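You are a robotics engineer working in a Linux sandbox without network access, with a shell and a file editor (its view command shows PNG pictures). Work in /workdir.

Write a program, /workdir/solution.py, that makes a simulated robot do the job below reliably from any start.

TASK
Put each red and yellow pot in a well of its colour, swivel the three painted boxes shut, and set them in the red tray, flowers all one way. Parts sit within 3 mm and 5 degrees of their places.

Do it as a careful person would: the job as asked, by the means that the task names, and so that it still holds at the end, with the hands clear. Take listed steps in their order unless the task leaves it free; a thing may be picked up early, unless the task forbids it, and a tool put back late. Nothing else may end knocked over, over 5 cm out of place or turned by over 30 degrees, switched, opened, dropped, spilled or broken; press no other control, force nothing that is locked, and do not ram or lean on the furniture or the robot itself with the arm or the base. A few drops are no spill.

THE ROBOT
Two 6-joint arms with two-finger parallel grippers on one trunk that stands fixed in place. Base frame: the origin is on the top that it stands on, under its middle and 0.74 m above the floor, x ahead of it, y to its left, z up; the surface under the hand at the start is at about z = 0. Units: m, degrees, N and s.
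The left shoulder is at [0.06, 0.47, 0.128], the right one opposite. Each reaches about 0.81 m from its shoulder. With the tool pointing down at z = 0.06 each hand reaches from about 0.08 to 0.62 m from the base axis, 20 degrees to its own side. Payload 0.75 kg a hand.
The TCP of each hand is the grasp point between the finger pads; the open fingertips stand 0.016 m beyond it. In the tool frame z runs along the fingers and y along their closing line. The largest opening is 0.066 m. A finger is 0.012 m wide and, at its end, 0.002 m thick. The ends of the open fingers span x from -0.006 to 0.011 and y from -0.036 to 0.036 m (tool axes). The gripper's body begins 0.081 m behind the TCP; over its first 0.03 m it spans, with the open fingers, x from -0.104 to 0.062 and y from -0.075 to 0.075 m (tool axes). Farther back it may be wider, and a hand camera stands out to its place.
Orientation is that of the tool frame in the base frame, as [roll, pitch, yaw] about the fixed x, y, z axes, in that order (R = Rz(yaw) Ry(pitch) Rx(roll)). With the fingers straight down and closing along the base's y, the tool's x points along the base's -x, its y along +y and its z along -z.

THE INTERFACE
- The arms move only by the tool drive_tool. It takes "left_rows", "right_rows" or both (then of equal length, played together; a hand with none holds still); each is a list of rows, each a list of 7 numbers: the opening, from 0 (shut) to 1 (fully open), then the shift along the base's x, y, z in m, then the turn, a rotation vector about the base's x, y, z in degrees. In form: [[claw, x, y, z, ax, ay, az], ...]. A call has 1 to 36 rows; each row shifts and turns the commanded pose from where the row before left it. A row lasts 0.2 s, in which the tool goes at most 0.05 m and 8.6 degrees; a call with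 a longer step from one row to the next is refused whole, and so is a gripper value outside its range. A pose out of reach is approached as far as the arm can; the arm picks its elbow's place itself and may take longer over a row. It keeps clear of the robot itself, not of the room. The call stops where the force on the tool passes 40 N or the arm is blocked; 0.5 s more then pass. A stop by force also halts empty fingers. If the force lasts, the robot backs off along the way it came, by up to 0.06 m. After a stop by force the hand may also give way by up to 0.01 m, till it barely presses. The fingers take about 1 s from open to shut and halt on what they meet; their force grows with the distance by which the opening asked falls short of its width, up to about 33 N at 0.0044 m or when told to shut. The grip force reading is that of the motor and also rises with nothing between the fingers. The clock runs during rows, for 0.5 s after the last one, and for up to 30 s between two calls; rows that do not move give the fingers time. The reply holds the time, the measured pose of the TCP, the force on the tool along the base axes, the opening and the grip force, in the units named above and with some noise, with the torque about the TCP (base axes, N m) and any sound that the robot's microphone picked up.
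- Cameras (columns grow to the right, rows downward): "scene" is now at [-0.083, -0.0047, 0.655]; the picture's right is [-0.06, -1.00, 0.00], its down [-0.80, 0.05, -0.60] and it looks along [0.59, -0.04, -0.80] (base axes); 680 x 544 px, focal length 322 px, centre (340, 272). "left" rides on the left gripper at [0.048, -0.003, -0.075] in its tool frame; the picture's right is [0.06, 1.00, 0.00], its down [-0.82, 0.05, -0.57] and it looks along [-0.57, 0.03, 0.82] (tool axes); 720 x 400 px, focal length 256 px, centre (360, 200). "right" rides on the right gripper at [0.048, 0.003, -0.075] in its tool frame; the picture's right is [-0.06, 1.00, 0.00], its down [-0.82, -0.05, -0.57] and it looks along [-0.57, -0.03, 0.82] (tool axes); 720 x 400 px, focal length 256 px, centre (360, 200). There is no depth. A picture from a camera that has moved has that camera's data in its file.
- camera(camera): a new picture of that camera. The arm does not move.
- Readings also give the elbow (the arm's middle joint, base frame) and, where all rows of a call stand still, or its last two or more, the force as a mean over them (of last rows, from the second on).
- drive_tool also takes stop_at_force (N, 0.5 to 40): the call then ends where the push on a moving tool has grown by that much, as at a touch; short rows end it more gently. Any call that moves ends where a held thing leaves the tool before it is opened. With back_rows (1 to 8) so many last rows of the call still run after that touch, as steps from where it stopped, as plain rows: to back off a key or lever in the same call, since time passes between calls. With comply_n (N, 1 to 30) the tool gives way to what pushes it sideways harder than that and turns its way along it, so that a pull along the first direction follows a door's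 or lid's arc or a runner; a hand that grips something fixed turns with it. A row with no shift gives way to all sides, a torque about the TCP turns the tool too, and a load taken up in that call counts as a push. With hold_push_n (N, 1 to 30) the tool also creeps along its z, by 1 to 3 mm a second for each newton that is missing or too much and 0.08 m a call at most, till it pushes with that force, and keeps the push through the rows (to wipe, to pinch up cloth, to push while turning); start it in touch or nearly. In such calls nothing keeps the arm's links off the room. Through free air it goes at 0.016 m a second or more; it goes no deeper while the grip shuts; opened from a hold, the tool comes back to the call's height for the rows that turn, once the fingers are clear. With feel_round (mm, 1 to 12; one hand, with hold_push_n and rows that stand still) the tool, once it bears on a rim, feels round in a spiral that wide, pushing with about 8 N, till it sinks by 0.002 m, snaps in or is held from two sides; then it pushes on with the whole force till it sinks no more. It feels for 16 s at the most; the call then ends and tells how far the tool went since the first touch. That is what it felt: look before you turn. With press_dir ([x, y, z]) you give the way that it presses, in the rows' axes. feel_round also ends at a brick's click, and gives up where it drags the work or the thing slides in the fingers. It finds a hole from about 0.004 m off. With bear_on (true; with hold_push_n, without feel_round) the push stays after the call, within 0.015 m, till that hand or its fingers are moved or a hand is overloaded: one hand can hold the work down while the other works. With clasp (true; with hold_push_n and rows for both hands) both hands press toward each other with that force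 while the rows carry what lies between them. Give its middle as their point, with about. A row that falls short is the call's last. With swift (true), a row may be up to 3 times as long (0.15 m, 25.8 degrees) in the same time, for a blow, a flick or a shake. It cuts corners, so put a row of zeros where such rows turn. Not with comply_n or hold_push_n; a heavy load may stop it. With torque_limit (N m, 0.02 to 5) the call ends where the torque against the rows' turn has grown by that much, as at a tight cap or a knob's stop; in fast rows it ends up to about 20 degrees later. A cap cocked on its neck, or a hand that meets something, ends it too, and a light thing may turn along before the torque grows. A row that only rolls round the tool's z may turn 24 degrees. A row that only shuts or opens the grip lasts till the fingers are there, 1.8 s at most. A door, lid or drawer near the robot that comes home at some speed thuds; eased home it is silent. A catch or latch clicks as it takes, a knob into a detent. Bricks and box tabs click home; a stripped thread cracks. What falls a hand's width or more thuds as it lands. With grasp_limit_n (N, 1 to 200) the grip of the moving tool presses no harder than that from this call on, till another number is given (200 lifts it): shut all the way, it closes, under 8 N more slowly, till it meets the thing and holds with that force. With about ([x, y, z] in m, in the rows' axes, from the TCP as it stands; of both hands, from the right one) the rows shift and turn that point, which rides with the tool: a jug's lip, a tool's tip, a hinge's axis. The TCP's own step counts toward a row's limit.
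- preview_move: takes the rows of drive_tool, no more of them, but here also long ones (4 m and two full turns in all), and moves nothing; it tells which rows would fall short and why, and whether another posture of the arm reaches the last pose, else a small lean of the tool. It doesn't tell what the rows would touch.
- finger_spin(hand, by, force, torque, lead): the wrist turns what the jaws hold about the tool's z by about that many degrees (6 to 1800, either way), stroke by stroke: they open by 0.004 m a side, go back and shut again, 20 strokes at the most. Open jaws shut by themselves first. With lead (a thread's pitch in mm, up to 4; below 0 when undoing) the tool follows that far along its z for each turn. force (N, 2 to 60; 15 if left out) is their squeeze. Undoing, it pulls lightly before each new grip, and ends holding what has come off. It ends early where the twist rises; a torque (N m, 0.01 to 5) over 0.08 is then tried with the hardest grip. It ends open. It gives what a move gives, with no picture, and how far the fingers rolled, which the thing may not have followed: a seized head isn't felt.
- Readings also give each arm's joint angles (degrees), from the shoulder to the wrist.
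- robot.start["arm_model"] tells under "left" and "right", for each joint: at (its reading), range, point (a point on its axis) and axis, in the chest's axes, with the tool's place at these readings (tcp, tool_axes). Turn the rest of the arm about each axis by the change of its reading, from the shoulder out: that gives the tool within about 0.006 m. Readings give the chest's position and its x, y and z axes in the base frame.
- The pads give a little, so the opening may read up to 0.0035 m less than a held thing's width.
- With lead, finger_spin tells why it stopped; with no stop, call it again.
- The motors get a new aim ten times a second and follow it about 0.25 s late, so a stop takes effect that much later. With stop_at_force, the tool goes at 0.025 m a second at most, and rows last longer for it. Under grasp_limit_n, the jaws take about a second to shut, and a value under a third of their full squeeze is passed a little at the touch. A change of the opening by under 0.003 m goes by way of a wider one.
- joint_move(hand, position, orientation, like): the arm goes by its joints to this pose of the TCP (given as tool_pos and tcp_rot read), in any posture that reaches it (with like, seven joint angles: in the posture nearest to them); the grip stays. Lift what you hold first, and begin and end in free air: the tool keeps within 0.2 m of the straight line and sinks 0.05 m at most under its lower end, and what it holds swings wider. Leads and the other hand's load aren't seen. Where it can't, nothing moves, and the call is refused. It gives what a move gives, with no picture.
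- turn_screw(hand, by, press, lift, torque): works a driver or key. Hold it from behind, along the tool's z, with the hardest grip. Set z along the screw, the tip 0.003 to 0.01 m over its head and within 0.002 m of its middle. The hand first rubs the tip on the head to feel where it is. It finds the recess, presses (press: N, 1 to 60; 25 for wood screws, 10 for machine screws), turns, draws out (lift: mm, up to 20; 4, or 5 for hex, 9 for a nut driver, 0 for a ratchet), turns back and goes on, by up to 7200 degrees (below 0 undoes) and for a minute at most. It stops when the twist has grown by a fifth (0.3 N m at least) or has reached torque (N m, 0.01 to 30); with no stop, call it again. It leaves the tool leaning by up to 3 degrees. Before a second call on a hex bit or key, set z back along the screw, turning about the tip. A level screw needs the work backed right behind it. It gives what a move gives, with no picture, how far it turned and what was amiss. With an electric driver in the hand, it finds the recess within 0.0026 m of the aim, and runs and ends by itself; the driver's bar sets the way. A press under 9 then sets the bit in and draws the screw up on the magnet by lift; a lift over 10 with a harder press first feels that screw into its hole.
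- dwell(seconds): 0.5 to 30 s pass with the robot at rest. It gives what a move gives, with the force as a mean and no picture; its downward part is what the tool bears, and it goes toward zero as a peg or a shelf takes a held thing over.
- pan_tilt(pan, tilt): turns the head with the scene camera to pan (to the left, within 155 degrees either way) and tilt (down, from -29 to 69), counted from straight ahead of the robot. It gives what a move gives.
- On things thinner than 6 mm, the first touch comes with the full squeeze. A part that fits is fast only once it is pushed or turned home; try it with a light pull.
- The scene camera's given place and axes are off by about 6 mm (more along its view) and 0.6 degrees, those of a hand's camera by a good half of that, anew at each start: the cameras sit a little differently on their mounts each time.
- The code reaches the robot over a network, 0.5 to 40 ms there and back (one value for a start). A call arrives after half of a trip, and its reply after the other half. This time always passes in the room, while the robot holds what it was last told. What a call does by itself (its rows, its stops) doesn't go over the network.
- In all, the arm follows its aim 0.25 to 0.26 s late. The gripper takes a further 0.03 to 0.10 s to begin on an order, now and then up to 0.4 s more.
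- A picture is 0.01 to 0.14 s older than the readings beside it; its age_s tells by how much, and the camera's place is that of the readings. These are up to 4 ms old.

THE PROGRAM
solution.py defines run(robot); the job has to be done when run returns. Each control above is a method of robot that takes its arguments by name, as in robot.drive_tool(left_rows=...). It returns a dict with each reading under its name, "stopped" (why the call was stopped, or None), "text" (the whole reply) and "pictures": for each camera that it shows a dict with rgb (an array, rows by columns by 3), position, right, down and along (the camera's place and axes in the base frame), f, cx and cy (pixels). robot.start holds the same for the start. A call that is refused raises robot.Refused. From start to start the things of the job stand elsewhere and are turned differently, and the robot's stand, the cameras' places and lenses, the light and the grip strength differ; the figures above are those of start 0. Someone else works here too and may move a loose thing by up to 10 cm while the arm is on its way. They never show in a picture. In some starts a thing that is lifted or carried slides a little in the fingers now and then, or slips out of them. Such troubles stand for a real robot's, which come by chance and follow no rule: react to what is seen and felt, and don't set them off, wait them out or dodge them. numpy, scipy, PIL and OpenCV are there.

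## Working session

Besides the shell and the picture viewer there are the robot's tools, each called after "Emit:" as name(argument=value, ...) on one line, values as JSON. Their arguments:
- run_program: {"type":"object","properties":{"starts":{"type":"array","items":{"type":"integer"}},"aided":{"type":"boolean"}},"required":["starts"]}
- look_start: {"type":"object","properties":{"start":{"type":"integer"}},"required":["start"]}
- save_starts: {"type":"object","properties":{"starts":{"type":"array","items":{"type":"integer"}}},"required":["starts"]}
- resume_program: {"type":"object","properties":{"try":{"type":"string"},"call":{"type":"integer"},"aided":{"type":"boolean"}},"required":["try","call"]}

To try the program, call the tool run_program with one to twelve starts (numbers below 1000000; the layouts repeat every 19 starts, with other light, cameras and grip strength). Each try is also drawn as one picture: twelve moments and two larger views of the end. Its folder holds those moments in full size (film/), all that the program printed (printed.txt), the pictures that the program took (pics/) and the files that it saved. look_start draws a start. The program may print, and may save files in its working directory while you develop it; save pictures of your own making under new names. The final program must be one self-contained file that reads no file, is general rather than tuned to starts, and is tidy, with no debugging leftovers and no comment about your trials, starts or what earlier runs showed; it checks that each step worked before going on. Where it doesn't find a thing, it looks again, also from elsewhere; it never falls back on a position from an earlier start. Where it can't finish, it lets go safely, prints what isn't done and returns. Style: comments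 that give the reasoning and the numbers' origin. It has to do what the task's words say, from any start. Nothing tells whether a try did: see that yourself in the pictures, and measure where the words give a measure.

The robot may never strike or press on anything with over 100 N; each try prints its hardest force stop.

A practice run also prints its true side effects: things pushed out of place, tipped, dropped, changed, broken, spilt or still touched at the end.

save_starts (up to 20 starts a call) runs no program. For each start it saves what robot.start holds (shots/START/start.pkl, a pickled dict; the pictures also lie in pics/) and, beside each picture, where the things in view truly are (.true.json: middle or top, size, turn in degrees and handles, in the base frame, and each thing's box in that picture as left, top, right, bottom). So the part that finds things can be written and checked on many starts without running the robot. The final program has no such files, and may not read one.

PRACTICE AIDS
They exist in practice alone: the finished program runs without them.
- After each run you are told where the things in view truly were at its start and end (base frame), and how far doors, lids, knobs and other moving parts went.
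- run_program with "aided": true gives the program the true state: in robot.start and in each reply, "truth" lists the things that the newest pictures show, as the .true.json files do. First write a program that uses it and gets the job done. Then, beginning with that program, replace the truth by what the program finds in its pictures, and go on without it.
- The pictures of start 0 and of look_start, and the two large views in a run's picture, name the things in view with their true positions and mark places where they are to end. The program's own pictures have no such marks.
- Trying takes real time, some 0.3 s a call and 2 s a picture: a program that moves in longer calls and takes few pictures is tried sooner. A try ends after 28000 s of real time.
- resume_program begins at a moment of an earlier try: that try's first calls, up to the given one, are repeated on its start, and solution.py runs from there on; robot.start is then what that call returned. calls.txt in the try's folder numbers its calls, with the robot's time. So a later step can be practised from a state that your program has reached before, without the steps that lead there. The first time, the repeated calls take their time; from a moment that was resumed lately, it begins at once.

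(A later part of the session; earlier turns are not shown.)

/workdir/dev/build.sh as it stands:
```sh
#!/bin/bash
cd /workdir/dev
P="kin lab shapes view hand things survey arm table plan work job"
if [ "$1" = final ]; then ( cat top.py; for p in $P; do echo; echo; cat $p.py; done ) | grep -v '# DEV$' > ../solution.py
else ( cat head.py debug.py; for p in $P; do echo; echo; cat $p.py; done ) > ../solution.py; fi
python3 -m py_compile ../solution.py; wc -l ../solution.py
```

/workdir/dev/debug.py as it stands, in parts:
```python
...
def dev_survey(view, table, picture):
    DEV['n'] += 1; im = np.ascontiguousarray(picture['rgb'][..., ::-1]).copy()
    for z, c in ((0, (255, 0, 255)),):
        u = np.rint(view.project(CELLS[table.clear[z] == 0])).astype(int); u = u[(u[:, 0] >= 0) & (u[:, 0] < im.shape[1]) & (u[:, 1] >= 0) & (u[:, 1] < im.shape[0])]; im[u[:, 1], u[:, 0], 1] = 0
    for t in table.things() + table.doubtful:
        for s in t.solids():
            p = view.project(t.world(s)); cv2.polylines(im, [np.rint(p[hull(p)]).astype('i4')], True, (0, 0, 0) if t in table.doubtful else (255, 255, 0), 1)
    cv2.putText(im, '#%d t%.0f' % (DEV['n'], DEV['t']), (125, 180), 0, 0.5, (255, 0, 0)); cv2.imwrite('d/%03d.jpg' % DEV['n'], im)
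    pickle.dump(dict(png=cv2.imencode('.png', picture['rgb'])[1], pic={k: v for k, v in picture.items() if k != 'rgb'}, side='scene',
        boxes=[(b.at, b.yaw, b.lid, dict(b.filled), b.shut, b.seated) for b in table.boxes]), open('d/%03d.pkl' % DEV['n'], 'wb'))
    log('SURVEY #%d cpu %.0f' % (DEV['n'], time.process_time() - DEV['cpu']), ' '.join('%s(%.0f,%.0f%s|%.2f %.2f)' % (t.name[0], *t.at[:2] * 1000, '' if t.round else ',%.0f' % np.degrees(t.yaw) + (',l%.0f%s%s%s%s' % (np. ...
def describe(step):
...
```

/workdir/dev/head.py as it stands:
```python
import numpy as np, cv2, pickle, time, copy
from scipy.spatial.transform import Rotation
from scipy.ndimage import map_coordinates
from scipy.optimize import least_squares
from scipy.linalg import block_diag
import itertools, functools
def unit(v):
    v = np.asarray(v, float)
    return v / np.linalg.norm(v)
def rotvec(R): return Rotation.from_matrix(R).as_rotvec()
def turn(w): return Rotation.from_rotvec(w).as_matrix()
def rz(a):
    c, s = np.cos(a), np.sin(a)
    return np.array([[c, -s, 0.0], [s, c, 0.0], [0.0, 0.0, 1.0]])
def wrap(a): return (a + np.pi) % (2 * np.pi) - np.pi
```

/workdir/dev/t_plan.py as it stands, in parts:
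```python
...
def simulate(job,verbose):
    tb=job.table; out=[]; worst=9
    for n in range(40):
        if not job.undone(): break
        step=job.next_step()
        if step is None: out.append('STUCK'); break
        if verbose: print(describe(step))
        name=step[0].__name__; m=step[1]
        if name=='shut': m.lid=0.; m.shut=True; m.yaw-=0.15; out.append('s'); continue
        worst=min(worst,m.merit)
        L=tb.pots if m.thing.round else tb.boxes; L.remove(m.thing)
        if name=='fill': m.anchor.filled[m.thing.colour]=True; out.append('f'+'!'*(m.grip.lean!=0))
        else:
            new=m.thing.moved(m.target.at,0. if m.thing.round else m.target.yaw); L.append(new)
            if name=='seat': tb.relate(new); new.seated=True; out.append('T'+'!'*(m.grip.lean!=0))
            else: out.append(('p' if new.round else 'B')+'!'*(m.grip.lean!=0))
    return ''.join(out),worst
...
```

```bash
cd /workdir/dev; cat plan.py
```

```text
HOVER = 0.06            # the first look is from this far above a grip, where a whole box is in view
SHUT = np.radians(2.0)  # a lid counts as shut within this; the task allows 5 degrees
YAWS = np.radians(np.arange(0, 360, 15))
# Where the closed fingers bear on an opened lid: 75 mm from the pivot, at the lid's middle height.
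PUSH = np.array([0.030, BOX_HALF[1] + 0.007, 0.030])


class Grip:
    """How a hand takes a thing: the point that its axis passes through, its yaw from the thing's, its lean,
    and its opening on the way down. Grips of one family carry the thing alike."""

    def __init__(self, point, yaw, lean, opening, cost, family):
        self.point, self.yaw, self.lean, self.opening = np.array(point), yaw, np.radians(lean), opening
        self.cost, self.family = cost + 0.012 * abs(lean), family

    def pose(self, thing):
        R = attitude(thing.yaw + self.yaw, self.lean)
        return thing.world(self.point) + 0.0035 * R[:, 2], R        # the pads reach past the point


# A pot is held round its belly, from any side. A box is held across its width, above the tray's rim
# and best a little toward the camera, which then sees the near end and the tray beyond it.
POT_GRIPS = [Grip((0, 0, POT_H / 2), yaw, lean, opening, cost, lean)
             for yaw in YAWS for lean in (0, 12, 24, 34) for opening, cost in ((0.048, 0.0), (0.041, 0.25))]
BOX_GRIPS = [Grip((x * np.cos(yaw), 0, z), yaw, lean, opening, a + b + c, (yaw, lean))
             for yaw in (0.0, np.pi) for lean in (0, 10, -10, 20, -20, 32, -32)
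             for x, a in ((-0.014, 0.0), (0.0, 0.1), (0.014, 0.15), (-0.028, 0.3))
             for z, b in ((0.0175, 0.0), (0.0235, 0.3)) for opening, c in ((0.063, 0.0), (0.056, 0.2))]


class Move:
    """An arm takes a thing to a target, which may be given relative to an anchor: a box or the tray."""

    def __init__(self, merit, arm, thing, grip, target, anchor):
        self.merit, self.arm, self.thing, self.grip, self.target, self.anchor = merit, arm, thing, grip, target, anchor


def push_path(box, yaw, lean):
    """Poses of the closed fingers, from beside the lid round its arc. The box turns along by
    up to a tenth of the way, so the arc goes on a little beyond shut."""
    R = attitude(yaw, lean)
    angles = np.linspace(box.lid, -0.06 - 0.05 * box.lid, 4 + int(box.lid / 0.11))
    points = [swivel(PUSH + [0, 0.012, 0], box.lid)] + [swivel(PUSH, angle) for angle in angles]
    return [(box.world(point) + 0.008 * R[:, 2], R) for point in points]


def sweep(lid):
    """Points that a lid and the fingers behind it pass through in shutting."""
    rim = np.array([[0.052, y, BOX_TOP + 0.003] for y in (-0.025, 0.0, 0.025)] + [[0.0, 0.025, BOX_TOP + 0.003], [0.03, 0.05, BOX_TOP + 0.003]])
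    return np.vstack([swivel(rim, angle) for angle in np.linspace(-0.15, lid, 3 + int(max(lid, 0) / 0.2))])


class Planner:
    """Chooses the hand, grip and places that leave the most room."""

    def __init__(self, table, arms):
        self.table, self.arms = table, arms
        self.snags = []         # (arm, pose) where a step failed; a new try keeps away from them

    def merits(self, arm, poses, openings, blocks):
        """1 for a pose with room and reach to spare, less for tight ones, minus infinity for impossible ones."""
        tips, turns = np.array([p for p, _ in poses]), np.array([R for _, R in poses])
        yaws = np.arctan2(-turns[:, 0, 1], turns[:, 1, 1])
        twist = np.abs(wrap(yaws - arm.polar(tips)[0]))
        stretch = arm.stretch(tips + HOVER * UP, turns)
        # The scene camera misplaces things by up to 15 mm; the hand must still reach them then.
        possible = (stretch < STRETCH - 0.018) & (twist < 2.75)
        room = np.zeros(len(poses))
        if possible.any():
            hands = np.array([hand_points(opening) for opening in np.broadcast_to(openings, len(poses))[possible]])
            room[possible] = self.table.room(tips[possible, None] + hands @ turns[possible].transpose(0, 2, 1), blocks).min(1)
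        merit = np.minimum(room / 0.014, 1.0) - 8 * np.maximum(stretch - 0.55, 0) - 0.04 * twist
        for other, (tip, R) in self.snags:
            if other is arm:
                merit -= 0.4 * ((np.linalg.norm(tips - tip, axis=1) < 0.04) & (np.abs(wrap(yaws - heading(R))) < 0.4))
        return np.where(room > 0.003, merit, -np.inf)

    @staticmethod
    def first_reachable(arm, merits, poses):
        for k in np.argsort(-merits)[:6]:
            if merits[k] > -np.inf and all(arm.solve(raised(poses[k], by)) is not None for by in (0.0, HOVER)):
                return k
        return None

    def grips(self, arm, thing):
        """The best grip of each family, with its merit."""
        grips = POT_GRIPS if thing.round else BOX_GRIPS
        poses = [grip.pose(thing) for grip in grips]
        merits = self.merits(arm, poses, [grip.opening for grip in grips], self.table.blocks([thing, self.table.tray] if thing.on_tray else [thing]))
        merits -= [grip.cost for grip in grips]
        best = []
        for family in dict.fromkeys(grip.family for grip in grips):
            k = self.first_reachable(arm, np.where([grip.family == family for grip in grips], merits, -np.inf), poses)
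            if k is not None:
                best.append((merits[k], grips[k]))
        return best

    def move(self, arm, thing, grips, targets, anchor=None):
        """The best move to one of the targets, given as (cost, the thing as it shall stand), or None."""
        blocks = self.table.blocks([thing, anchor]) + (anchor.blocks()[1:] if anchor else [])
        best = None
        for merit, grip in sorted(grips, key=lambda pair: -pair[0]) if targets else []:
            if best and best.merit >= merit + 1:
                break
            poses = [grip.pose(target) for _, target in targets]
            merits = merit + self.merits(arm, poses, thing.width + 0.007, blocks) - [cost for cost, _ in targets]
            k = self.first_reachable(arm, merits, poses)
            if k is not None and (best is None or merits[k] > best.merit):
                best = Move(merits[k], arm, thing, grip, targets[k][1], anchor)
        return best

    def into_well(self, arm, pot, grips, box):
        """The fingertips end on the box's top, with the pot's foot 4 mm down the well. The camera sees
        the box best along its length."""
        mouth = box.well(pot.colour, BOX_TOP - 0.004)
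        moves = [self.move(arm, pot, [(merit, grip)], [(0.15 * abs(np.sin(yaw - box.yaw)), pot.moved(mouth, yaw - grip.yaw))
                                                       for yaw in box.yaw + YAWS], box) for merit, grip in grips]
        return best_of(moves)

    def into_pocket(self, arm, box, grips):
        """The middle pocket comes first, as on the leaflet; the first box sets the flowers' direction."""
        tray, placed = self.table.tray, [other for other in self.table.boxes if other is not box and other.pocket is not None]
        yaws = [yaw for yaw in (tray.yaw, tray.yaw + np.pi) if all(np.cos(yaw - other.yaw) > 0 for other in placed if other.seated)]
        free = [index for index in range(3) if all(other.pocket != index for other in placed)]
        targets = [(0.0 if index == 1 else 0.3, box.moved(tray.pocket(index), yaw)) for index in free for yaw in yaws]
        return self.move(arm, box, grips, targets, tray)

    def free_places(self, thing, arms, near=None):
        """Free places for a thing within easy reach of these arms, as targets, the best first."""
        blocks = self.table.blocks([thing])
        low, high = (self.table.room(CELLS + z * UP, blocks) for z in (0.0, BOX_TOP + 0.003))
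        spots = CELLS[::4, ::4].reshape(-1, 3)
        reach = np.array([arm.polar(spots)[1] for arm in arms])
        good = (reach.max(0) < 0.565) & (reach.min(0) > 0.2) & (spots[:, 0] > 0.07) & (np.abs(spots[:, 1] - 0.08) < 0.38)
        spots, reach = spots[good], reach.max(0)[good]
        near = thing.at if near is None else near
        yaws = [0.0] if thing.round else thing.yaw + YAWS
        costs = []
        for yaw in yaws:
            room = low[cell_of(spots[:, None] + thing.skin() @ rz(yaw).T)].min(1)
            if thing.lid > 0.2:
                room = np.minimum(room, 0.012 + high[cell_of(spots[:, None] + sweep(thing.lid) @ rz(yaw).T)].min(1)
                                  + 1.0 * (not thing.filled[RED] or not thing.filled[YELLOW]))
            costs.append(np.where(room > 0.018, 25 * np.maximum(0.05 - room, 0) + np.linalg.norm(spots - near, axis=1)
                                  + 6 * np.maximum(reach - 0.51, 0) + 0.05 * abs(wrap(yaw - thing.yaw)), np.inf))
        costs, places = np.array(costs), []
        while len(places) < 40 and costs.min() < np.inf:
            row, k = np.unravel_index(costs.argmin(), costs.shape)
            places.append((costs[row, k], thing.moved(spots[k], yaws[row])))
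            alike = np.abs(wrap(np.array(yaws) - yaws[row])) < 0.3
            costs[np.ix_(alike, np.linalg.norm(spots - spots[k], axis=1) < 0.025)] = np.inf
        return places

    def aside(self, thing, usable=lambda arm, place: True):
        """A move to a free place that passes the test for some arm: the same one or, failing that, the other."""
        grips = {arm: self.grips(arm, thing) for arm in self.arms}
        for hand_over in (False, True):
            moves = []
            for arm in (arm for arm in self.arms if grips[arm]):
                taker = self.arms[1 - self.arms.index(arm)] if hand_over else arm
                if not usable(taker, None):
                    continue
                for cost, place in self.free_places(thing, {arm, taker}):
                    turns = [(cost, place.moved(place.at, yaw)) for yaw in YAWS] if thing.round else [(cost, place)]
                    move = self.move(arm, thing, grips[arm], turns)
                    if move and self.supposing(thing, place, lambda: usable(taker, place)):
                        moves.append(move)
                        if sum(other.arm is arm for other in moves) >= 3:
                            break
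            if moves:
                return best_of(moves)
        return None

    def supposing(self, thing, place, question):
        """The answer to a question if the thing stood at that place."""
        things = self.table.pots if thing.round else self.table.boxes
        index = things.index(thing)
        things[index], place.pocket, place.on_tray = place, None, False
        try:
            return question()
        finally:
            things[index] = thing

    def push(self, arm, box):
        """The best (merit, arm, yaw, lean) to push a lid shut with, or None."""
        blocks = self.table.blocks([box])
        if self.table.room(box.world(sweep(box.lid)), blocks).min() < 0.008:
            return None
        bearing, options = arm.polar(box.at)[0], []
        for yaw, lean in itertools.product(bearing + np.radians([0, 45, -45, 90, -90, 135, -135]), np.radians([0, 15, 30])):
            path = push_path(box, yaw, lean)
            poses = path[:1] + path[1::2] + path[-1:]
            options.append((self.merits(arm, poses, 0.0, blocks).min() - 0.6 * lean, arm, yaw, lean, poses))
        for merit, arm, yaw, lean, poses in sorted(options, key=lambda option: -option[0])[:4]:
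            if merit > -np.inf and all(arm.solve(pose) is not None for pose in poses):
                return merit, arm, yaw, lean
        return None


def best_of(moves):
    return max(filter(None, moves), key=lambda move: move.merit, default=None)
```

```bash
cd /workdir/dev; cat work.py job.py
```

```text
CARRY = POCKET_FLOOR + LID_TOP + 0.011      # a load travels just high enough to clear any part of the job


class Hands:
    """The single steps, each guided and checked by the hand's camera."""

    def __init__(self, robot):
        self.robot, self.table = robot, Table()
        self.arms = [Arm(robot, "left"), Arm(robot, "right")]
        self.planner = Planner(self.table, self.arms)
        self.origin = None      # where the thing in hand was taken from

    def travel(self, arm, goal):
        """Up, round and down to a pose, no higher than is needed for 12 mm of room."""
        start, points, blocks = arm.pose(), arm.points(), self.table.blocks()
        lowest = CARRY - (points @ start[1].T)[:, 2].min()
        best = None
        for height, bow in itertools.product(np.arange(lowest, 0.27, 0.015), (0.0, 0.06, 0.12)):
            a, b = (raised(pose, max(height - pose[0][2], 0.0)) for pose in (start, goal))
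            way = [a] + arm.line(a, b, 0.02, bow)
            tips, turns = np.array([p for p, _ in way]), np.array([R for _, R in way])
            if arm.stretch(tips, turns).max() > STRETCH - 0.003 or (bow and arm.polar(tips)[1].min() < 0.16):
                continue
            room = self.table.room(tips[:, None] + points @ turns.transpose(0, 2, 1), blocks).min()
            merit = min(room, 0.0105) - 0.03 * height - 0.01 * bow
            if best is None or merit > best[0]:
                best = merit, room, a, b, bow
            if room > 0.0105:
                break
        if best is None or best[1] < -0.002:
            raise Trouble("there is no free way for the %s hand" % arm.side)
        _, room, a, b, bow = best
        log("travel", arm.side, goal[0] * 1000, "yaw %.0f z %.3f bow %.2f room %.3f" % (np.degrees(heading(goal[1])), max(a[0][2], b[0][2]), bow, room))  # DEV
        pace = 0.03 if arm.load else 0.045
        poses = (arm.line(start, a, 0.015) if a[0][2] > start[0][2] + 0.001 else []) + arm.line(a, b, pace, bow)
        arm.drive(poses + (arm.line(b, goal, 0.02) if b[0][2] > goal[0][2] + 0.001 else []))

    def park(self, arm):
        """Above the arm's own base, where it hides nothing from the scene camera."""
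        if not arm.parked:
            arm.claw = FULL_OPENING
            goal = np.r_[arm.chain.shoulder[:2] + [0.2, 0.0], 0.25], attitude(0.0)
            try:
                self.travel(arm, goal)
            except Trouble:
                tip, R = arm.pose()
                arm.drive(arm.line((tip, R), (arm.chain.shoulder * 0.15 + tip * 0.85 + 0.1 * UP, R), 0.015))
                arm.go(goal, 0.03)
            arm.parked = True

    def sight(self, arm, thing, known, view=None, wide=False, level=True):
        """The thing as the hand's camera shows it. known is the table's record of it, by which its neighbours are
        blanked out. A first look searches 28 mm round, which covers the errors of both cameras."""
        view = view or arm.see()
        for radius, turning in ((0.028, 0.2), (0.007, 0.06)) if wide else ((0.006, 0.05),):
            thing = polish(view, thing, radius, 0.0 if thing.round else turning)[0]
        labels = view.label.copy()
        for box in self.table.boxes:
            if box is not known:
                (box.moved(box.at + (thing.at - known.at) * [1, 1, 0]) if thing.round else box.following(known, thing)).hide_in(view, 5)
        seen = arm.measure(view, thing.facing(view), level and not thing.on_tray)
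        view.label = labels
        if seen is None:
            raise Trouble("the %s is not where it was" % thing.name)
        return seen

    def first_sight(self, arm, known, view=None):
        """The plan's room holds only if the thing still stands about where the survey put it."""
        seen = self.sight(arm, known, known, view, wide=True)
        log("offset", (seen.at - known.at) * 1000, np.degrees(wrap(seen.yaw - known.yaw)))  # DEV
        if not known.round and abs(np.sin(seen.yaw - known.yaw)) > 0.2:
            raise Trouble("the %s has been turned" % known.name)
        return seen

    def take(self, move):
        arm, known, grip = move.arm, move.thing, move.grip
        arm.claw = grip.opening
        self.travel(arm, raised(grip.pose(known), HOVER))
        seen = self.first_sight(arm, known)
        if not known.round:
            self.note_lid(known, seen)
        for rise in ((POT_H if known.round else LID_TOP) + 0.009 - grip.point[2] + 0.0035, 0.0):
            arm.go(raised(grip.pose(seen), rise), 0.015)
            seen = self.sight(arm, seen, known)
            arm.trim(raised(grip.pose(seen), rise), 0.0015 if rise else 0.002)
        tip, R = arm.pose()
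        miss = R.T @ (grip.pose(seen)[0] - tip)
        if np.abs(miss).max() > 0.0045:
            raise Trouble("the %s hand did not get round the %s" % (arm.side, known.name))
        arm.jaws(0.0)
        # The jaws centre the thing, and square a box to themselves.
        turned, at = R.T @ seen.turn, R.T @ (seen.at - tip)
        if not known.round:
            square = np.cross(turned[:, 1] * np.sign(turned[1, 1]), [0.0, 1.0, 0.0])
            turned = turn(square) @ turned
            at = R.T @ (seen.at + seen.turn @ grip.point - tip) - turned @ grip.point
        at[1] = -(turned @ grip.point)[1]
        arm.load, arm.hold = known.moved(seen.at, seen.yaw, seen.lid), (turned, at)
        arm.load.pocket, arm.load.on_tray, self.origin = None, False, seen
        log("gripped", known.name, arm.opening, miss * 1000, at * 1000)  # DEV
        if not arm.holding():
            arm.load = None
            raise Trouble("the %s hand has no proper hold of the %s" % (arm.side, known.name))
        (self.table.pots if known.round else self.table.boxes).remove(known)
        if known.round:
            self.table.spotted = [pot for pot in self.table.spotted if pot.apart(known) > 0.025]
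        else:
            self.table.unseen.append(known)
            known.seated = False

    def note_lid(self, known, seen):
        """A plan made for a shut box is void if the close look shows its lid ajar or its flower at the other end."""
        if known.shut and seen.lid > 1.5 * SHUT:
            known.shut = False
            raise Trouble("a lid has come ajar")
        if np.cos(seen.yaw - known.yaw) < 0:
            raise Trouble("a box stands the other way round")

    @staticmethod
    def pose_for(arm, target):
        """The hand's pose that brings its load to stand like the target. A pot needs only to be about upright."""
        R = rz(target.yaw) @ arm.hold[0].T
        if target.round:
            lean = np.arctan2(R[:2, 2] @ rz(heading(R))[:2, 0], -R[2, 2])
            R = attitude(heading(R), lean)
            return target.at + POT_H / 2 * UP - R @ (arm.hold[1] + arm.hold[0][:, 2] * POT_H / 2), R
        return target.at - R @ arm.hold[1], R

    def let_go(self, arm):
        """Open just wide enough, and rise clear of the thing."""
        load, arm.load = arm.load, None
        arm.jaws(load.width + 0.007)
        arm.go(raised(arm.pose(), 0.03), 0.01, free=False)

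    def lower(self, arm, target, press=0.001):
        """Straight down with the wrist as it is; returns how far above the target the load has stopped."""
        tip = self.pose_for(arm, target)[0]
        arm.go((tip - press * UP, arm.pose()[1]), 0.006, free=False)
        log("lowered", (arm.pose()[0] - tip) * 1000)  # DEV
        return arm.pose()[0][2] - tip[2]

    def set_down(self, arm, target):
        self.travel(arm, raised(self.pose_for(arm, target), CARRY))
        view = arm.see()
        middle = target.skin().mean(0)
        around = view.labels(view.project(target.world((middle + 1.15 * (target.skin() - middle)) * [1, 1, 0])))
        if among(around, (WOOD, WHITE, RED, YELLOW)).mean() > 0.3:
            raise Trouble("the place for the %s is no longer free" % target.name)
        arm.go(raised(self.pose_for(arm, target), 0.008), 0.015)
        if self.lower(arm, target) > 0.006:
            raise Trouble("the %s came down on something" % target.name)
        self.record(arm, target)
        self.let_go(arm)

    def record(self, arm, place):
        """Enter the load in the table where it is about to be left, so that the hand keeps clear of it."""
        left = arm.load.moved(place.at, place.yaw)
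        if left.round:
            self.table.pots.append(left)
        else:
            self.table.unseen = [box for box in self.table.unseen if box.filled is not left.filled]
            self.table.boxes.append(left)
        return left

    def approach(self, move, rises, tolerance):
        """Bring the load over its place in the anchor, looking at each height; returns both as last seen."""
        arm, known = move.arm, move.anchor
        self.travel(arm, raised(self.pose_for(arm, move.target), rises[0]))
        anchor = self.first_sight(arm, known)
        for rise in rises[1:]:
            arm.go(raised(self.pose_for(arm, move.target.following(known, anchor)), rise), 0.012)
            anchor = self.sight(arm, anchor, known)
        target = move.target.following(known, anchor)
        arm.trim(raised(self.pose_for(arm, target), rises[-1]), tolerance)
        return anchor, target

    def carry_aside(self, move):
        self.take(move)
        self.set_down(move.arm, move.target)

    def fill(self, move):
        """Put a pot in its well, which leaves it 2.3 mm all round."""
        arm, colour = move.arm, move.thing.colour
        self.take(move)
        box, target = self.approach(move, (0.04, 0.012), 0.001)
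        if self.lower(arm, target) > 0.006:
            raise Trouble("the %s did not enter its well" % target.name)
        self.let_go(arm)
        arm.claw = FULL_OPENING
        arm.go(raised(arm.pose(), 0.01))
        view = arm.see()
        box = self.sight(arm, box, move.anchor, view)
        move.anchor.filled[colour] = self.holds_pot(arm, view, box, colour)
        if not move.anchor.filled[colour]:
            raise Trouble("the %s is not seen to stand in its well" % target.name)

    @staticmethod
    def holds_pot(arm, view, box, colour):
        """Whether a pot's mouth shows in the well, level and at the height of a pot on the well's floor."""
        place = box.well(colour, WELL_FLOOR)
        pot = arm.measure(view, Pot(place, colour, in_well=True), level=False)
        if pot: log("in well", (pot.at + pot.turn[:, 2] * POT_H - place - POT_H * UP) * 1000, np.degrees(np.arccos(pot.turn[2, 2])))  # DEV
        return pot is not None and pot.turn[2, 2] > 0.97 and np.abs(pot.at + (pot.turn[:, 2] - UP) * POT_H - place).max() < 0.004

    def shut(self, known, arm, yaw, lean):
        """Push the lid round with the closed fingers, look, and push again until it is shut."""
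        def look_from_above():
            arm.claw = FULL_OPENING
            R = attitude(yaw, lean)
            self.travel(arm, (known.at + 0.085 * UP - 0.008 * rz(yaw)[:, 0], R))
            return arm.see()

        view = look_from_above()
        seen = self.first_sight(arm, known, view)
        offset = (seen.at - known.at) * [1, 1, 0]
        for _ in range(5):
            known.at[:2], known.yaw, known.lid = (seen.at - offset)[:2], seen.yaw, seen.lid
            if seen.lid < SHUT:
                known.shut = True
                return
            choice = self.planner.push(arm, known)
            if choice is None:
                raise Trouble("the lid has no room to turn")
            yaw, lean = choice[2:]
            path = push_path(seen, yaw, lean)
            arm.claw = 0.0
            self.travel(arm, raised(path[0], 0.03))
            seen = self.sight(arm, seen, known)
            path = push_path(seen, yaw, lean)
            arm.go(path[0], 0.012)
            if np.linalg.norm(arm.pose()[0] - path[0][0]) > 0.007:
                raise Trouble("the fingers did not get down beside the lid")
            arm.trim(path[0], 0.004)
            back = path[-1][0] + 0.008 * rz(seen.yaw)[:, 1], path[-1][1]
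            arm.drive(path[1:] + [path[-1]] * 2 + arm.line(path[-1], back, 0.008) + arm.line(back, raised(back, 0.03), 0.015), free=False)
            known.lid = 0.0
            view = look_from_above()
            # Box and lid have both turned by unknown amounts.
            guesses = [polish(view, seen.moved(seen.at, seen.yaw - 0.2, lid), 0.032, 0.36) for lid in np.radians([0, 10, 20, 35, 55, 80, 105, 130])]
            guess = max(guesses, key=lambda pair: pair[1] + 0.1 * min(pair[0].lid, 1.2))[0]
            seen = self.sight(arm, polish(view, guess, 0.008, 0.08)[0], known, view)
        raise Trouble("the lid does not stay shut")

    def seat(self, move):
        """Set a box in its pocket, which leaves it 1.2 mm all round."""
        arm, depth = move.arm, TRAY_TOP - POCKET_FLOOR
        self.take(move)
        tray, target = self.approach(move, (CARRY, depth + 0.005), 0.0006)
        for attempt in range(5):
            if self.lower(arm, target, -depth + 0.006) < depth - 0.003 and self.lower(arm, target, 0.0015) < 0.003:
                break
            log("ON RIM", attempt)  # DEV
            arm.see()  # DEV
            arm.go(raised(self.pose_for(arm, target), depth + 0.014), 0.008, free=False)
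            arm.go(raised(self.pose_for(arm, target), depth + 0.005), 0.006)
            tray = self.sight(arm, tray, move.anchor)
            target = move.target.following(move.anchor, tray)
            arm.trim(raised(self.pose_for(arm, target), depth + 0.005), 0.0006)
        else:
            raise Trouble("the box does not enter its pocket")
        box = self.record(arm, move.target)
        self.table.relate(box)
        self.let_go(arm)
        arm.claw = FULL_OPENING
        tip, R = arm.pose()
        arm.go((tip + 0.02 * UP + 0.02 * rz(heading(R))[:, 0], R))
        self.check_seat(arm, box, tray)

    def check_seat(self, arm, known, tray):
        """Measure box and tray in one picture: the box's corners must lie on the pocket's floor, its lid be shut."""
        view = arm.see()
        tray = self.sight(arm, tray, self.table.tray, view)
        box = self.sight(arm, known.following(self.table.tray, tray), known, view)
        corners = (rectangle(BOX_HALF, 0.0) @ box.turn.T + box.at - tray.at) @ tray.turn
        log("seat check", corners[:, 2] * 1000, (corners.mean(0)[:2] - [0, POCKET_Y[known.pocket]]) * 1000, np.degrees([wrap(box.yaw - tray.yaw), box.lid]))  # DEV
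        known.shut = box.lid < 1.5 * SHUT
        known.seated = known.shut and corners[:, 2].max() < POCKET_FLOOR + 0.005
        if not known.seated:
            raise Trouble("a box is not seen to lie shut and flat in its pocket")

    def put_back(self, arm):
        """After trouble: set the load down where it came from, or else on the nearest free place."""
        for attempt in range(4):
            if not arm.load:
                return
            places = [] if self.origin.on_tray else [self.origin.moved(self.origin.at * [1, 1, 0])]
            places += [place for _, place in self.planner.free_places(arm.load, [arm], self.origin.at)]
            places = [place for place in places if arm.solve(raised(self.pose_for(arm, place), CARRY)) is not None]
            try:
                self.set_down(arm, places[min(3 * attempt, len(places) - 1)])
            except (Trouble, IndexError) as trouble:
                print("while setting down:", trouble)
        if arm.load:
            self.lower(arm, arm.load.moved(arm.pose()[0] * [1, 1, 0]))
            self.let_go(arm)
class Job(Hands):
    """Surveys the table, does the next step, and so on: pots first, then the lids, then the tray."""

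    def __init__(self, robot):
        super().__init__(robot)
        self.calibrated = set()

    def survey(self):
        for arm in self.arms:
            self.park(arm)
        picture = self.robot.camera(camera="scene")["pictures"]["scene"]
        view = View(picture)
        self.table.survey(view)
        dev_survey(view, self.table, picture)  # DEV

    def calibrate(self, arm):
        """Looks at the nearest box or the tray, with the wrist turned different ways, teach the arm's errors."""
        self.calibrated.add(arm)
        thing = min(self.table.boxes + [self.table.tray], key=lambda thing: abs(arm.polar(thing.at)[1] - 0.35))
        bearing, radius = arm.polar(thing.at)
        tip = thing.at + 0.075 * UP - max(radius - 0.53, 0.0) * rz(bearing)[:, 0]
        arm.claw = FULL_OPENING
        for twist in (-0.8, 0.8):
            pose = tip, attitude(bearing + twist)
            if self.planner.merits(arm, [pose], FULL_OPENING, self.table.blocks())[0] > 0:
                self.travel(arm, pose)
                self.first_sight(arm, thing)
        log("error", np.degrees(arm.error[:6]), arm.error[6:9] * 1000, np.degrees(arm.error[9:]))  # DEV

    def pot_step(self):
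        table, planner = self.table, self.planner
        pots = [pot for pot in table.pots if table.wanted(pot.colour)]
        grips = {(arm, pot): planner.grips(arm, pot) for arm in self.arms for pot in pots}
        empty = {colour: [box for box in table.boxes if not box.filled[colour]] for colour in WELL_X}

        def fills(arm, pot, grips):
            return best_of(planner.into_well(arm, pot, grips, box) for box in empty[pot.colour])

        # A box that leaves the fingers no room beside a pot is moved first, while it is still empty.
        for pot in pots:
            if max((merit for arm in self.arms for merit, _ in grips[arm, pot]), default=-1) < 0.1:
                box = min(table.boxes, key=lambda box: gap_to(box.blocks(), pot.at))
                move = gap_to(box.blocks(), pot.at) < 0.045 and planner.aside(box)
                if move:
                    return self.carry_aside, move
        moves = []
        for (arm, pot), options in grips.items():
            move = fills(arm, pot, options)
            if move:
                # A pot that only this arm reaches goes first; that spares handing it over later.
                move.merit += 0.5 * (not all(grips[other, pot] for other in self.arms))
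                moves.append(move)
        if moves:
            return self.fill, best_of(moves)
        for pot in sorted(pots, key=lambda pot: abs(pot.at[1])):
            move = planner.aside(pot, lambda arm, place: fills(arm, pot, [(1.0, POT_GRIPS[0])] if place is None else planner.grips(arm, place)))
            if move:
                return self.carry_aside, move
        for box in (box for boxes in empty.values() for box in boxes):
            move = pots and planner.aside(box)
            if move and move.target.apart(box) > 0.02:
                return self.carry_aside, move
        return None

    def lid_step(self):
        boxes = [box for box in self.table.boxes if not box.shut]
        pushes = [(push, box) for box in boxes for push in (self.planner.push(arm, box) for arm in self.arms) if push]
        if pushes:
            push, box = max(pushes, key=lambda pair: pair[0][0])
            return self.shut, box, *push[1:]
        for box in boxes:
            move = self.planner.aside(box, lambda arm, place: place is None or self.planner.push(arm, place))
            if move:
                return self.carry_aside, move
        return None

    def tray_step(self):
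        planner = self.planner
        boxes = [box for box in self.table.boxes if not box.seated]
        boxes = [box for box in boxes if box.on_tray] or boxes          # one that lies on the tray is in the others' way
        move = best_of(planner.into_pocket(arm, box, planner.grips(arm, box)) for box in boxes for arm in self.arms)
        if move:
            return self.seat, move
        for box in boxes:
            move = planner.aside(box, lambda arm, place: place is None or planner.into_pocket(arm, place, planner.grips(arm, place)))
            if move:
                return self.carry_aside, move
        return None

    def undone(self):
        table = self.table
        boxes = table.boxes + table.unseen
        counts = [(table.wanted(colour), COLOUR_NAME[colour] + " pot(s) not in a well") for colour in WELL_X]
        counts += [(3 - sum(box.shut for box in boxes), "lid(s) not shut"), (3 - sum(box.seated for box in table.boxes), "box(es) not in the tray")]
        return ["%d %s" % count for count in counts if count[0]]

    def next_step(self):
        table = self.table
        if len(table.boxes) < 3 or table.tray is None:
            return None
        for arm in self.arms:
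            if arm not in self.calibrated:
                return self.calibrate, arm
        if any(table.wanted(colour) for colour in WELL_X):
            return self.pot_step()
        if not all(box.shut for box in table.boxes):
            return self.lid_step()
        return self.tray_step()

    def work(self):
        self.robot.pan_tilt(pan=0, tilt=55)
        for _ in range(60):
            self.survey()
            if not self.undone():
                return
            step = self.next_step()
            if step is None:
                return
            dev_step(step)  # DEV
            try:
                step[0](*step[1:])
            except Trouble as trouble:
                print(trouble)
                log("TROUBLE", trouble)  # DEV
                for arm in self.arms:
                    self.put_back(arm)
        self.survey()


def run(robot):
    dev_start(robot)  # DEV
    job = Job(robot)
    job.work()
    print("Not done: " + "; ".join(job.undone()) if job.undone() else "Done.")
```

```bash
cd /workdir/dev; sed -i "s/'!'\*(m.grip.lean!=0)/'!'*int(m.grip.lean!=0)/g" t_plan.py
sed -i "s/'R' \* t.filled\[RED\], 'Y' \* t.filled\[YELLOW\], 'S' \* t.shut, 'T' \* t.seated/'R' * int(t.filled[RED]), 'Y' * int(t.filled[YELLOW]), 'S' * int(t.shut), 'T' * int(t.seated)/" debug.py; ./build.sh; time python3 t_plan.py 0
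```

```text
1751 ../solution.py
fill right red pot (342,-298)->(421,-332) merit 2.46 grip x0 z8 yaw 30 lean 0 open 48
fill right yellow pot (199,-250)->(427,-286) merit 2.37 grip x0 z8 yaw 60 lean 0 open 48
fill right red pot (509,-279)->(254,143) merit 2.01 grip x0 z8 yaw 90 lean 34 open 48
fill left yellow pot (116,43)->(463,298) merit 1.92 grip x0 z8 yaw 255 lean 0 open 48
fill left yellow pot (136,-166)->(282,179) merit 1.47 grip x0 z8 yaw 270 lean 34 open 48
fill left red pot (478,-83)->(489,260) merit 1.27 grip x0 z8 yaw 300 lean 34 open 48
shut [476. 279.] left -0.43 0.0
shut [268. 161.] left -0.98 0.0
shut [ 424. -309.] right 2.77 0.0
seat right box (424,-309)->(321,-85) merit 1.90 grip x14 z18 yaw 180 lean 0 open 63
seat left box (268,161)->(354,-26) merit 0.87 grip x14 z18 yaw 180 lean 10 open 63
carry_aside left box (476,279)->(180,16) merit 1.57 grip x-14 z18 yaw 0 lean 0 open 63
seat right box (180,16)->(288,-144) merit 1.05 grip x14 z18 yaw 180 lean 0 open 63
0 6 fff!ff!f!sssTT!BT 0.8741869329889149 5s
real	0m9.074s
user	0m8.907s
sys	0m0.184s
```

```bash
cd /workdir/dev; (python3 t_plan.py 1 2 3 4 5 6 7 8 9 > /tmp/a.txt 2>&1 &) ; python3 t_plan.py 10 11 12 13 14 15 16 17 18 > /tmp/b.txt 2>&1; sleep 20; cat /tmp/a.txt /tmp/b.txt
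```

```text
1 6 fffff!f!ssBsTTBT 1.0375310419189432 7s
2 6 fffff!f!sssTTT 1.0172236178176264 3s
3 6 fff!f!f!STUCK 1.4183848346178558 2s
4 6 Bffffff!sssTTBT 1.0210581460772783 7s
5 6 ffff!f!pfsssTTBT 1.0240045295092541 6s
6 6 fff!f!f!p!fsssTTT 0.5450904478671998 4s
7 6 ffff!f!f!sssTTT 0.9607972066515686 3s
8 6 Bfffff!fsssTTBT 1.023153976243604 7s
9 6 B!ffff!f!f!sssTTT! 0.8372403790120144 5s
10 6 ffff!f!f!sBssTTT 0.9938765841393196 3s
11 6 fffff!pfssBsTTT! 0.7739414447426209 4s
12 6 f!f!ff!f!f!ssB!sTTT 0.9509942687910699 3s
13 6 ffff!f!p!fssBsT!TT 0.9968433677983279 5s
14 6 fffffpfsssTTT! 0.6227719196297081 4s
15 6 fffff!fssBsTTT! 0.46716813317471956 4s
16 6 ffffff!sBsBsTTT 0.9436394358743918 5s
17 6 ffff!f!f!ssBsTTT 0.9889305570315772 4s
18 6 fff!f!f!pfsssTTT 1.0312075573422097 3s
```

Emit:
run_program(starts=[2,7], aided=true)

```text
start 2: the program ran to its end; ended at 68 s after 36 calls; force stops 0; side effects: set box is still touched; picture: runs/008_start2/film.png
truly, at the start (base frame, m): red gift tray middle [0.307, 0.034, 0.008], turned -90.0 degrees; painted pine box middle [0.179, 0.211, 0.013], turned -92.0 degrees; yellow pot middle [0.227, -0.363, 0.009], turned -24.0 degrees; red pot middle [0.313, -0.132, 0.009], turned -106.0 degrees; painted pine box middle [0.489, 0.29, 0.013], turned -135.0 degrees; yellow pot middle [0.185, -0.02, 0.009], turned 177.0 degrees; red pot middle [0.413, -0.021, 0.009], turned 57.0 degrees; painted pine box middle [0.158, -0.284, 0.013], turned 6.0 degrees; yellow pot middle [0.089, -0.089, 0.009], turned 69.0 degrees; red pot middle [0.374, -0.315, 0.009], turned 28.0 degrees; gift set leaflet middle [0.559, -0.012, 0.133], turned -89.0 degrees; painted swivel lid middle [0.185, 0.3, 0.03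], turned to 130.0 degrees (shut 0.0, open 135.0); brass top nut middle [0.248, -0.43, 0.023], turned -90.0 degrees; painted swivel lid middle [0.069, -0.29, 0.03], turned to 130.0 degrees (shut 0.0, open 135.0); painted swivel lid middle [0.553, 0.35, 0.03], turned to 130.0 degrees (shut 0.0, open 135.0); short lamp arm middle [0.338, -0.515, 0.012], turned -88.0 degrees
truly, at the end (base frame, m): red gift tray middle [0.307, 0.034, 0.008], turned -90.0 degrees; painted pine box middle [0.179, 0.211, 0.013], turned -92.0 degrees; yellow pot middle [0.227, -0.363, 0.009], turned -24.0 degrees; red pot middle [0.313, -0.132, 0.009], turned -106.0 degrees; painted pine box middle [0.489, 0.29, 0.013], turned -135.0 degrees; yellow pot middle [0.185, -0.02, 0.009], turned 177.0 degrees; red pot middle [0.413, -0.021, 0.009], turned 57.0 degrees; painted pine box middle [0.25, -0.48, 0.234], turned -1.0 degrees; yellow pot middle [0.089, -0.089, 0.009], turned 69.0 degrees; red pot middle [0.273, -0.479, 0.232], turned -4.0 degrees; painted swivel lid middle [0.162, -0.476, 0.251], turned to 130.0 degrees (shut 0.0, open 135.0); green bead middle [0.243, -0.505, 0.028], turned -90.0 degrees; brass top nut middle [0.248, -0.43, 0.023], turned -90.0 degrees; short lamp arm middle [0.338, -0.515, 0.012], turned -88.0 degrees; red bead middle [0.243, -0.585, 0.02], turned -90.0 degrees; long lamp arm middle [0.413, -0.525, 0.012], turned -88.0 degrees
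truly, parts that move: painted swivel lid turns from 0 (shut) to 135 (open) degrees: 130 at the start, 130 to 130 on the way, 130 at the end; painted swivel lid turns from 0 (shut) to 135 (open) degrees: 130 at the start, 130 to 130 on the way, 130 at the end; painted swivel lid turns from 0 (shut) to 135 (open) degrees: 130 at the start, 130 to 130 on the way, 130 at the end; painted swivel lid turns from 0 (shut) to 135 (open) degrees: 130 at the start, 130 to 130 on the way, 130 at the end; painted swivel lid turns from 0 (shut) to 135 (open) degrees: 130 at the start, 130 to 130 on the way, 130 at the end; painted swivel lid turns from 0 (shut) to 135 (open) degrees: 130 at the start, 130 to 130 on the way, 130 at the end; painted swivel lid turns from 0 (shut) to 135 (open) degrees: 130 at the start, 130 to 130 on the way, 130 at the end
the box is not where it was
Not done: 3 red pot(s) not in a well; 3 yellow pot(s) not in a well; 3 lid(s) not shut; 3 box(es) not in the tray

start 7: the program ran to its end; ended at 1335 s after 704 calls; force stops 0; side effects: none; picture: runs/008_start7/film.png
truly, at the start (base frame, m): red gift tray middle [0.289, 0.088, 0.008], turned -102.0 degrees; painted pine box middle [0.208, 0.324, 0.013], turned -119.0 degrees; yellow pot middle [0.479, 0.002, 0.009], turned 127.0 degrees; red pot middle [0.3, -0.144, 0.009], turned -145.0 degrees; painted pine box middle [0.44, 0.306, 0.013], turned 108.0 degrees; yellow pot middle [0.542, -0.232, 0.009], turned 77.0 degrees; red pot middle [0.146, -0.295, 0.009], turned -145.0 degrees; painted pine box middle [0.407, -0.19, 0.013], turned -57.0 degrees; yellow pot middle [0.074, -0.075, 0.009], turned -54.0 degrees; red pot middle [0.124, -0.197, 0.009], turned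 171.0 degrees; painted swivel lid middle [0.362, -0.115, 0.03], turned to 130.0 degrees (shut 0.0, open 135.0); painted swivel lid middle [0.465, 0.221, 0.03], turned to 130.0 degrees (shut 0.0, open 135.0); painted swivel lid middle [0.253, 0.4, 0.03], turned to 130.0 degrees (shut 0.0, open 135.0); brass top nut middle [0.298, -0.38, 0.023], turned -90.0 degrees; gift set leaflet middle [0.635, 0.07, 0.133], turned -90.0 degrees; green bead middle [0.293, -0.455, 0.028], turned -90.0 degrees
truly, at the end (base frame, m): red gift tray middle [0.289, 0.088, 0.008], turned -102.0 degrees; painted pine box middle [0.208, 0.324, 0.013], turned -119.0 degrees; yellow pot middle [0.479, 0.002, 0.009], turned 127.0 degrees; red pot middle [0.229, -0.123, 0.009], turned -173.0 degrees; painted pine box middle [0.44, 0.306, 0.013], turned 108.0 degrees; yellow pot middle [0.411, -0.188, 0.011], turned -27.0 degrees; painted pine box middle [0.426, -0.207, 0.013], turned -52.0 degrees; yellow pot middle [0.074, -0.075, 0.009], turned -54.0 degrees; red pot middle [0.438, -0.223, 0.028], turned -58.0 degrees; green bead middle [0.293, -0.455, 0.028], turned -90.0 degrees; painted swivel lid middle [0.253, 0.4, 0.03], turned to 130.0 degrees (shut 0.0, open 135.0); red bead middle [0.293, -0.535, 0.02], turned -90.0 degrees; brass top nut middle [0.298, -0.38, 0.023], turned -90.0 degrees; short lamp arm middle [0.388, -0.465, 0.012], turned -88.0 degrees; long lamp arm middle [0.463, -0.475, 0.012], turned -88.0 degrees; marble lamp base middle [0.338, -0.7, 0.084], turned -90.0 degrees
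truly, parts that move: painted swivel lid turns from 0 (shut) to 135 (open) degrees: 130 at the start, 130 to 130 on the way, 130 at the end; painted swivel lid turns from 0 (shut) to 135 (open) degrees: 130 at the start, 130 to 130 on the way, 130 at the end; painted swivel lid turns from 0 (shut) to 135 (open) degrees: 130 at the start, 130 to 130 on the way, 130 at the end; painted swivel lid turns from 0 (shut) to 135 (open) degrees: 130 at the start, 130 to 130 on the way, 130 at the end; painted swivel lid turns from 0 (shut) to 135 (open) degrees: 129.9 at the start, 129.9 to 129.9 on the way, 129.9 at the end; painted swivel lid turns from 0 (shut) to 135 (open) degrees: 129.5 at the start, 129.5 to 129.5 on the way, 129.5 at the end; painted swivel lid turns from 0 (shut) to 135 (open) degrees: 129.5 at the start, 129.5 to 129.5 on the way, 129.5 at the end; painted swivel lid turns from 0 (shut) to 135 (open) degrees: 129.7 at the start, 129.7 to 129.7 on the way, 129.7 at the end
the red pot is not seen to stand in its well
the yellow pot is not where it was
the box is not where it was
the box is not where it was
the red pot slipped out of the right hand
the red pot is not where it was
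the red pot is not where it was
the red pot did not enter its well
the red pot is not where it was
the red pot is not where it was
the red pot is not where it was
the red pot is not where it was
the red pot is not where it was
the red pot is not where it was
the red pot is not where it was
the red pot is not where it was
the box is not where it was
the red pot is not where it was
the red pot is not where it was
the red pot is not where it was
the red pot is not where it was
the box is not where it was
the red pot is not where it was
the box is not where it was
the red pot is not where it was
the red pot is not where it was
the red pot is not where it was
the red pot is not where it was
the red pot is not where it was
the red pot is not where it was
the red pot is not where it was
the red pot is not where it was
the red pot is not where it was
the red pot did not enter its well
while setting down: the red pot came down on something
the box is not where it was
the red pot is not where it was
the red pot is not where it was
the red pot did not enter its well
the red pot is not where it was
the red pot did not enter its well
the box is not where it was
the red pot did not enter its well
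the red pot did not enter its well
the box is not where it was
the box is not where it was
the box is not where it was
the red pot is not where it was
the red pot is not where it was
the red pot is not where it was
the red pot is not where it was
the red pot did not enter its well
the red pot is not where it was
the red pot is not where it was
the red pot did not enter its well
the red pot is not where it was
the red pot is not where it was
the red pot is not where it was
Not done: 3 red pot(s) not in a well; 2 yellow pot(s) not in a well; 3 lid(s) not shut; 3 box(es) not in the tray
```

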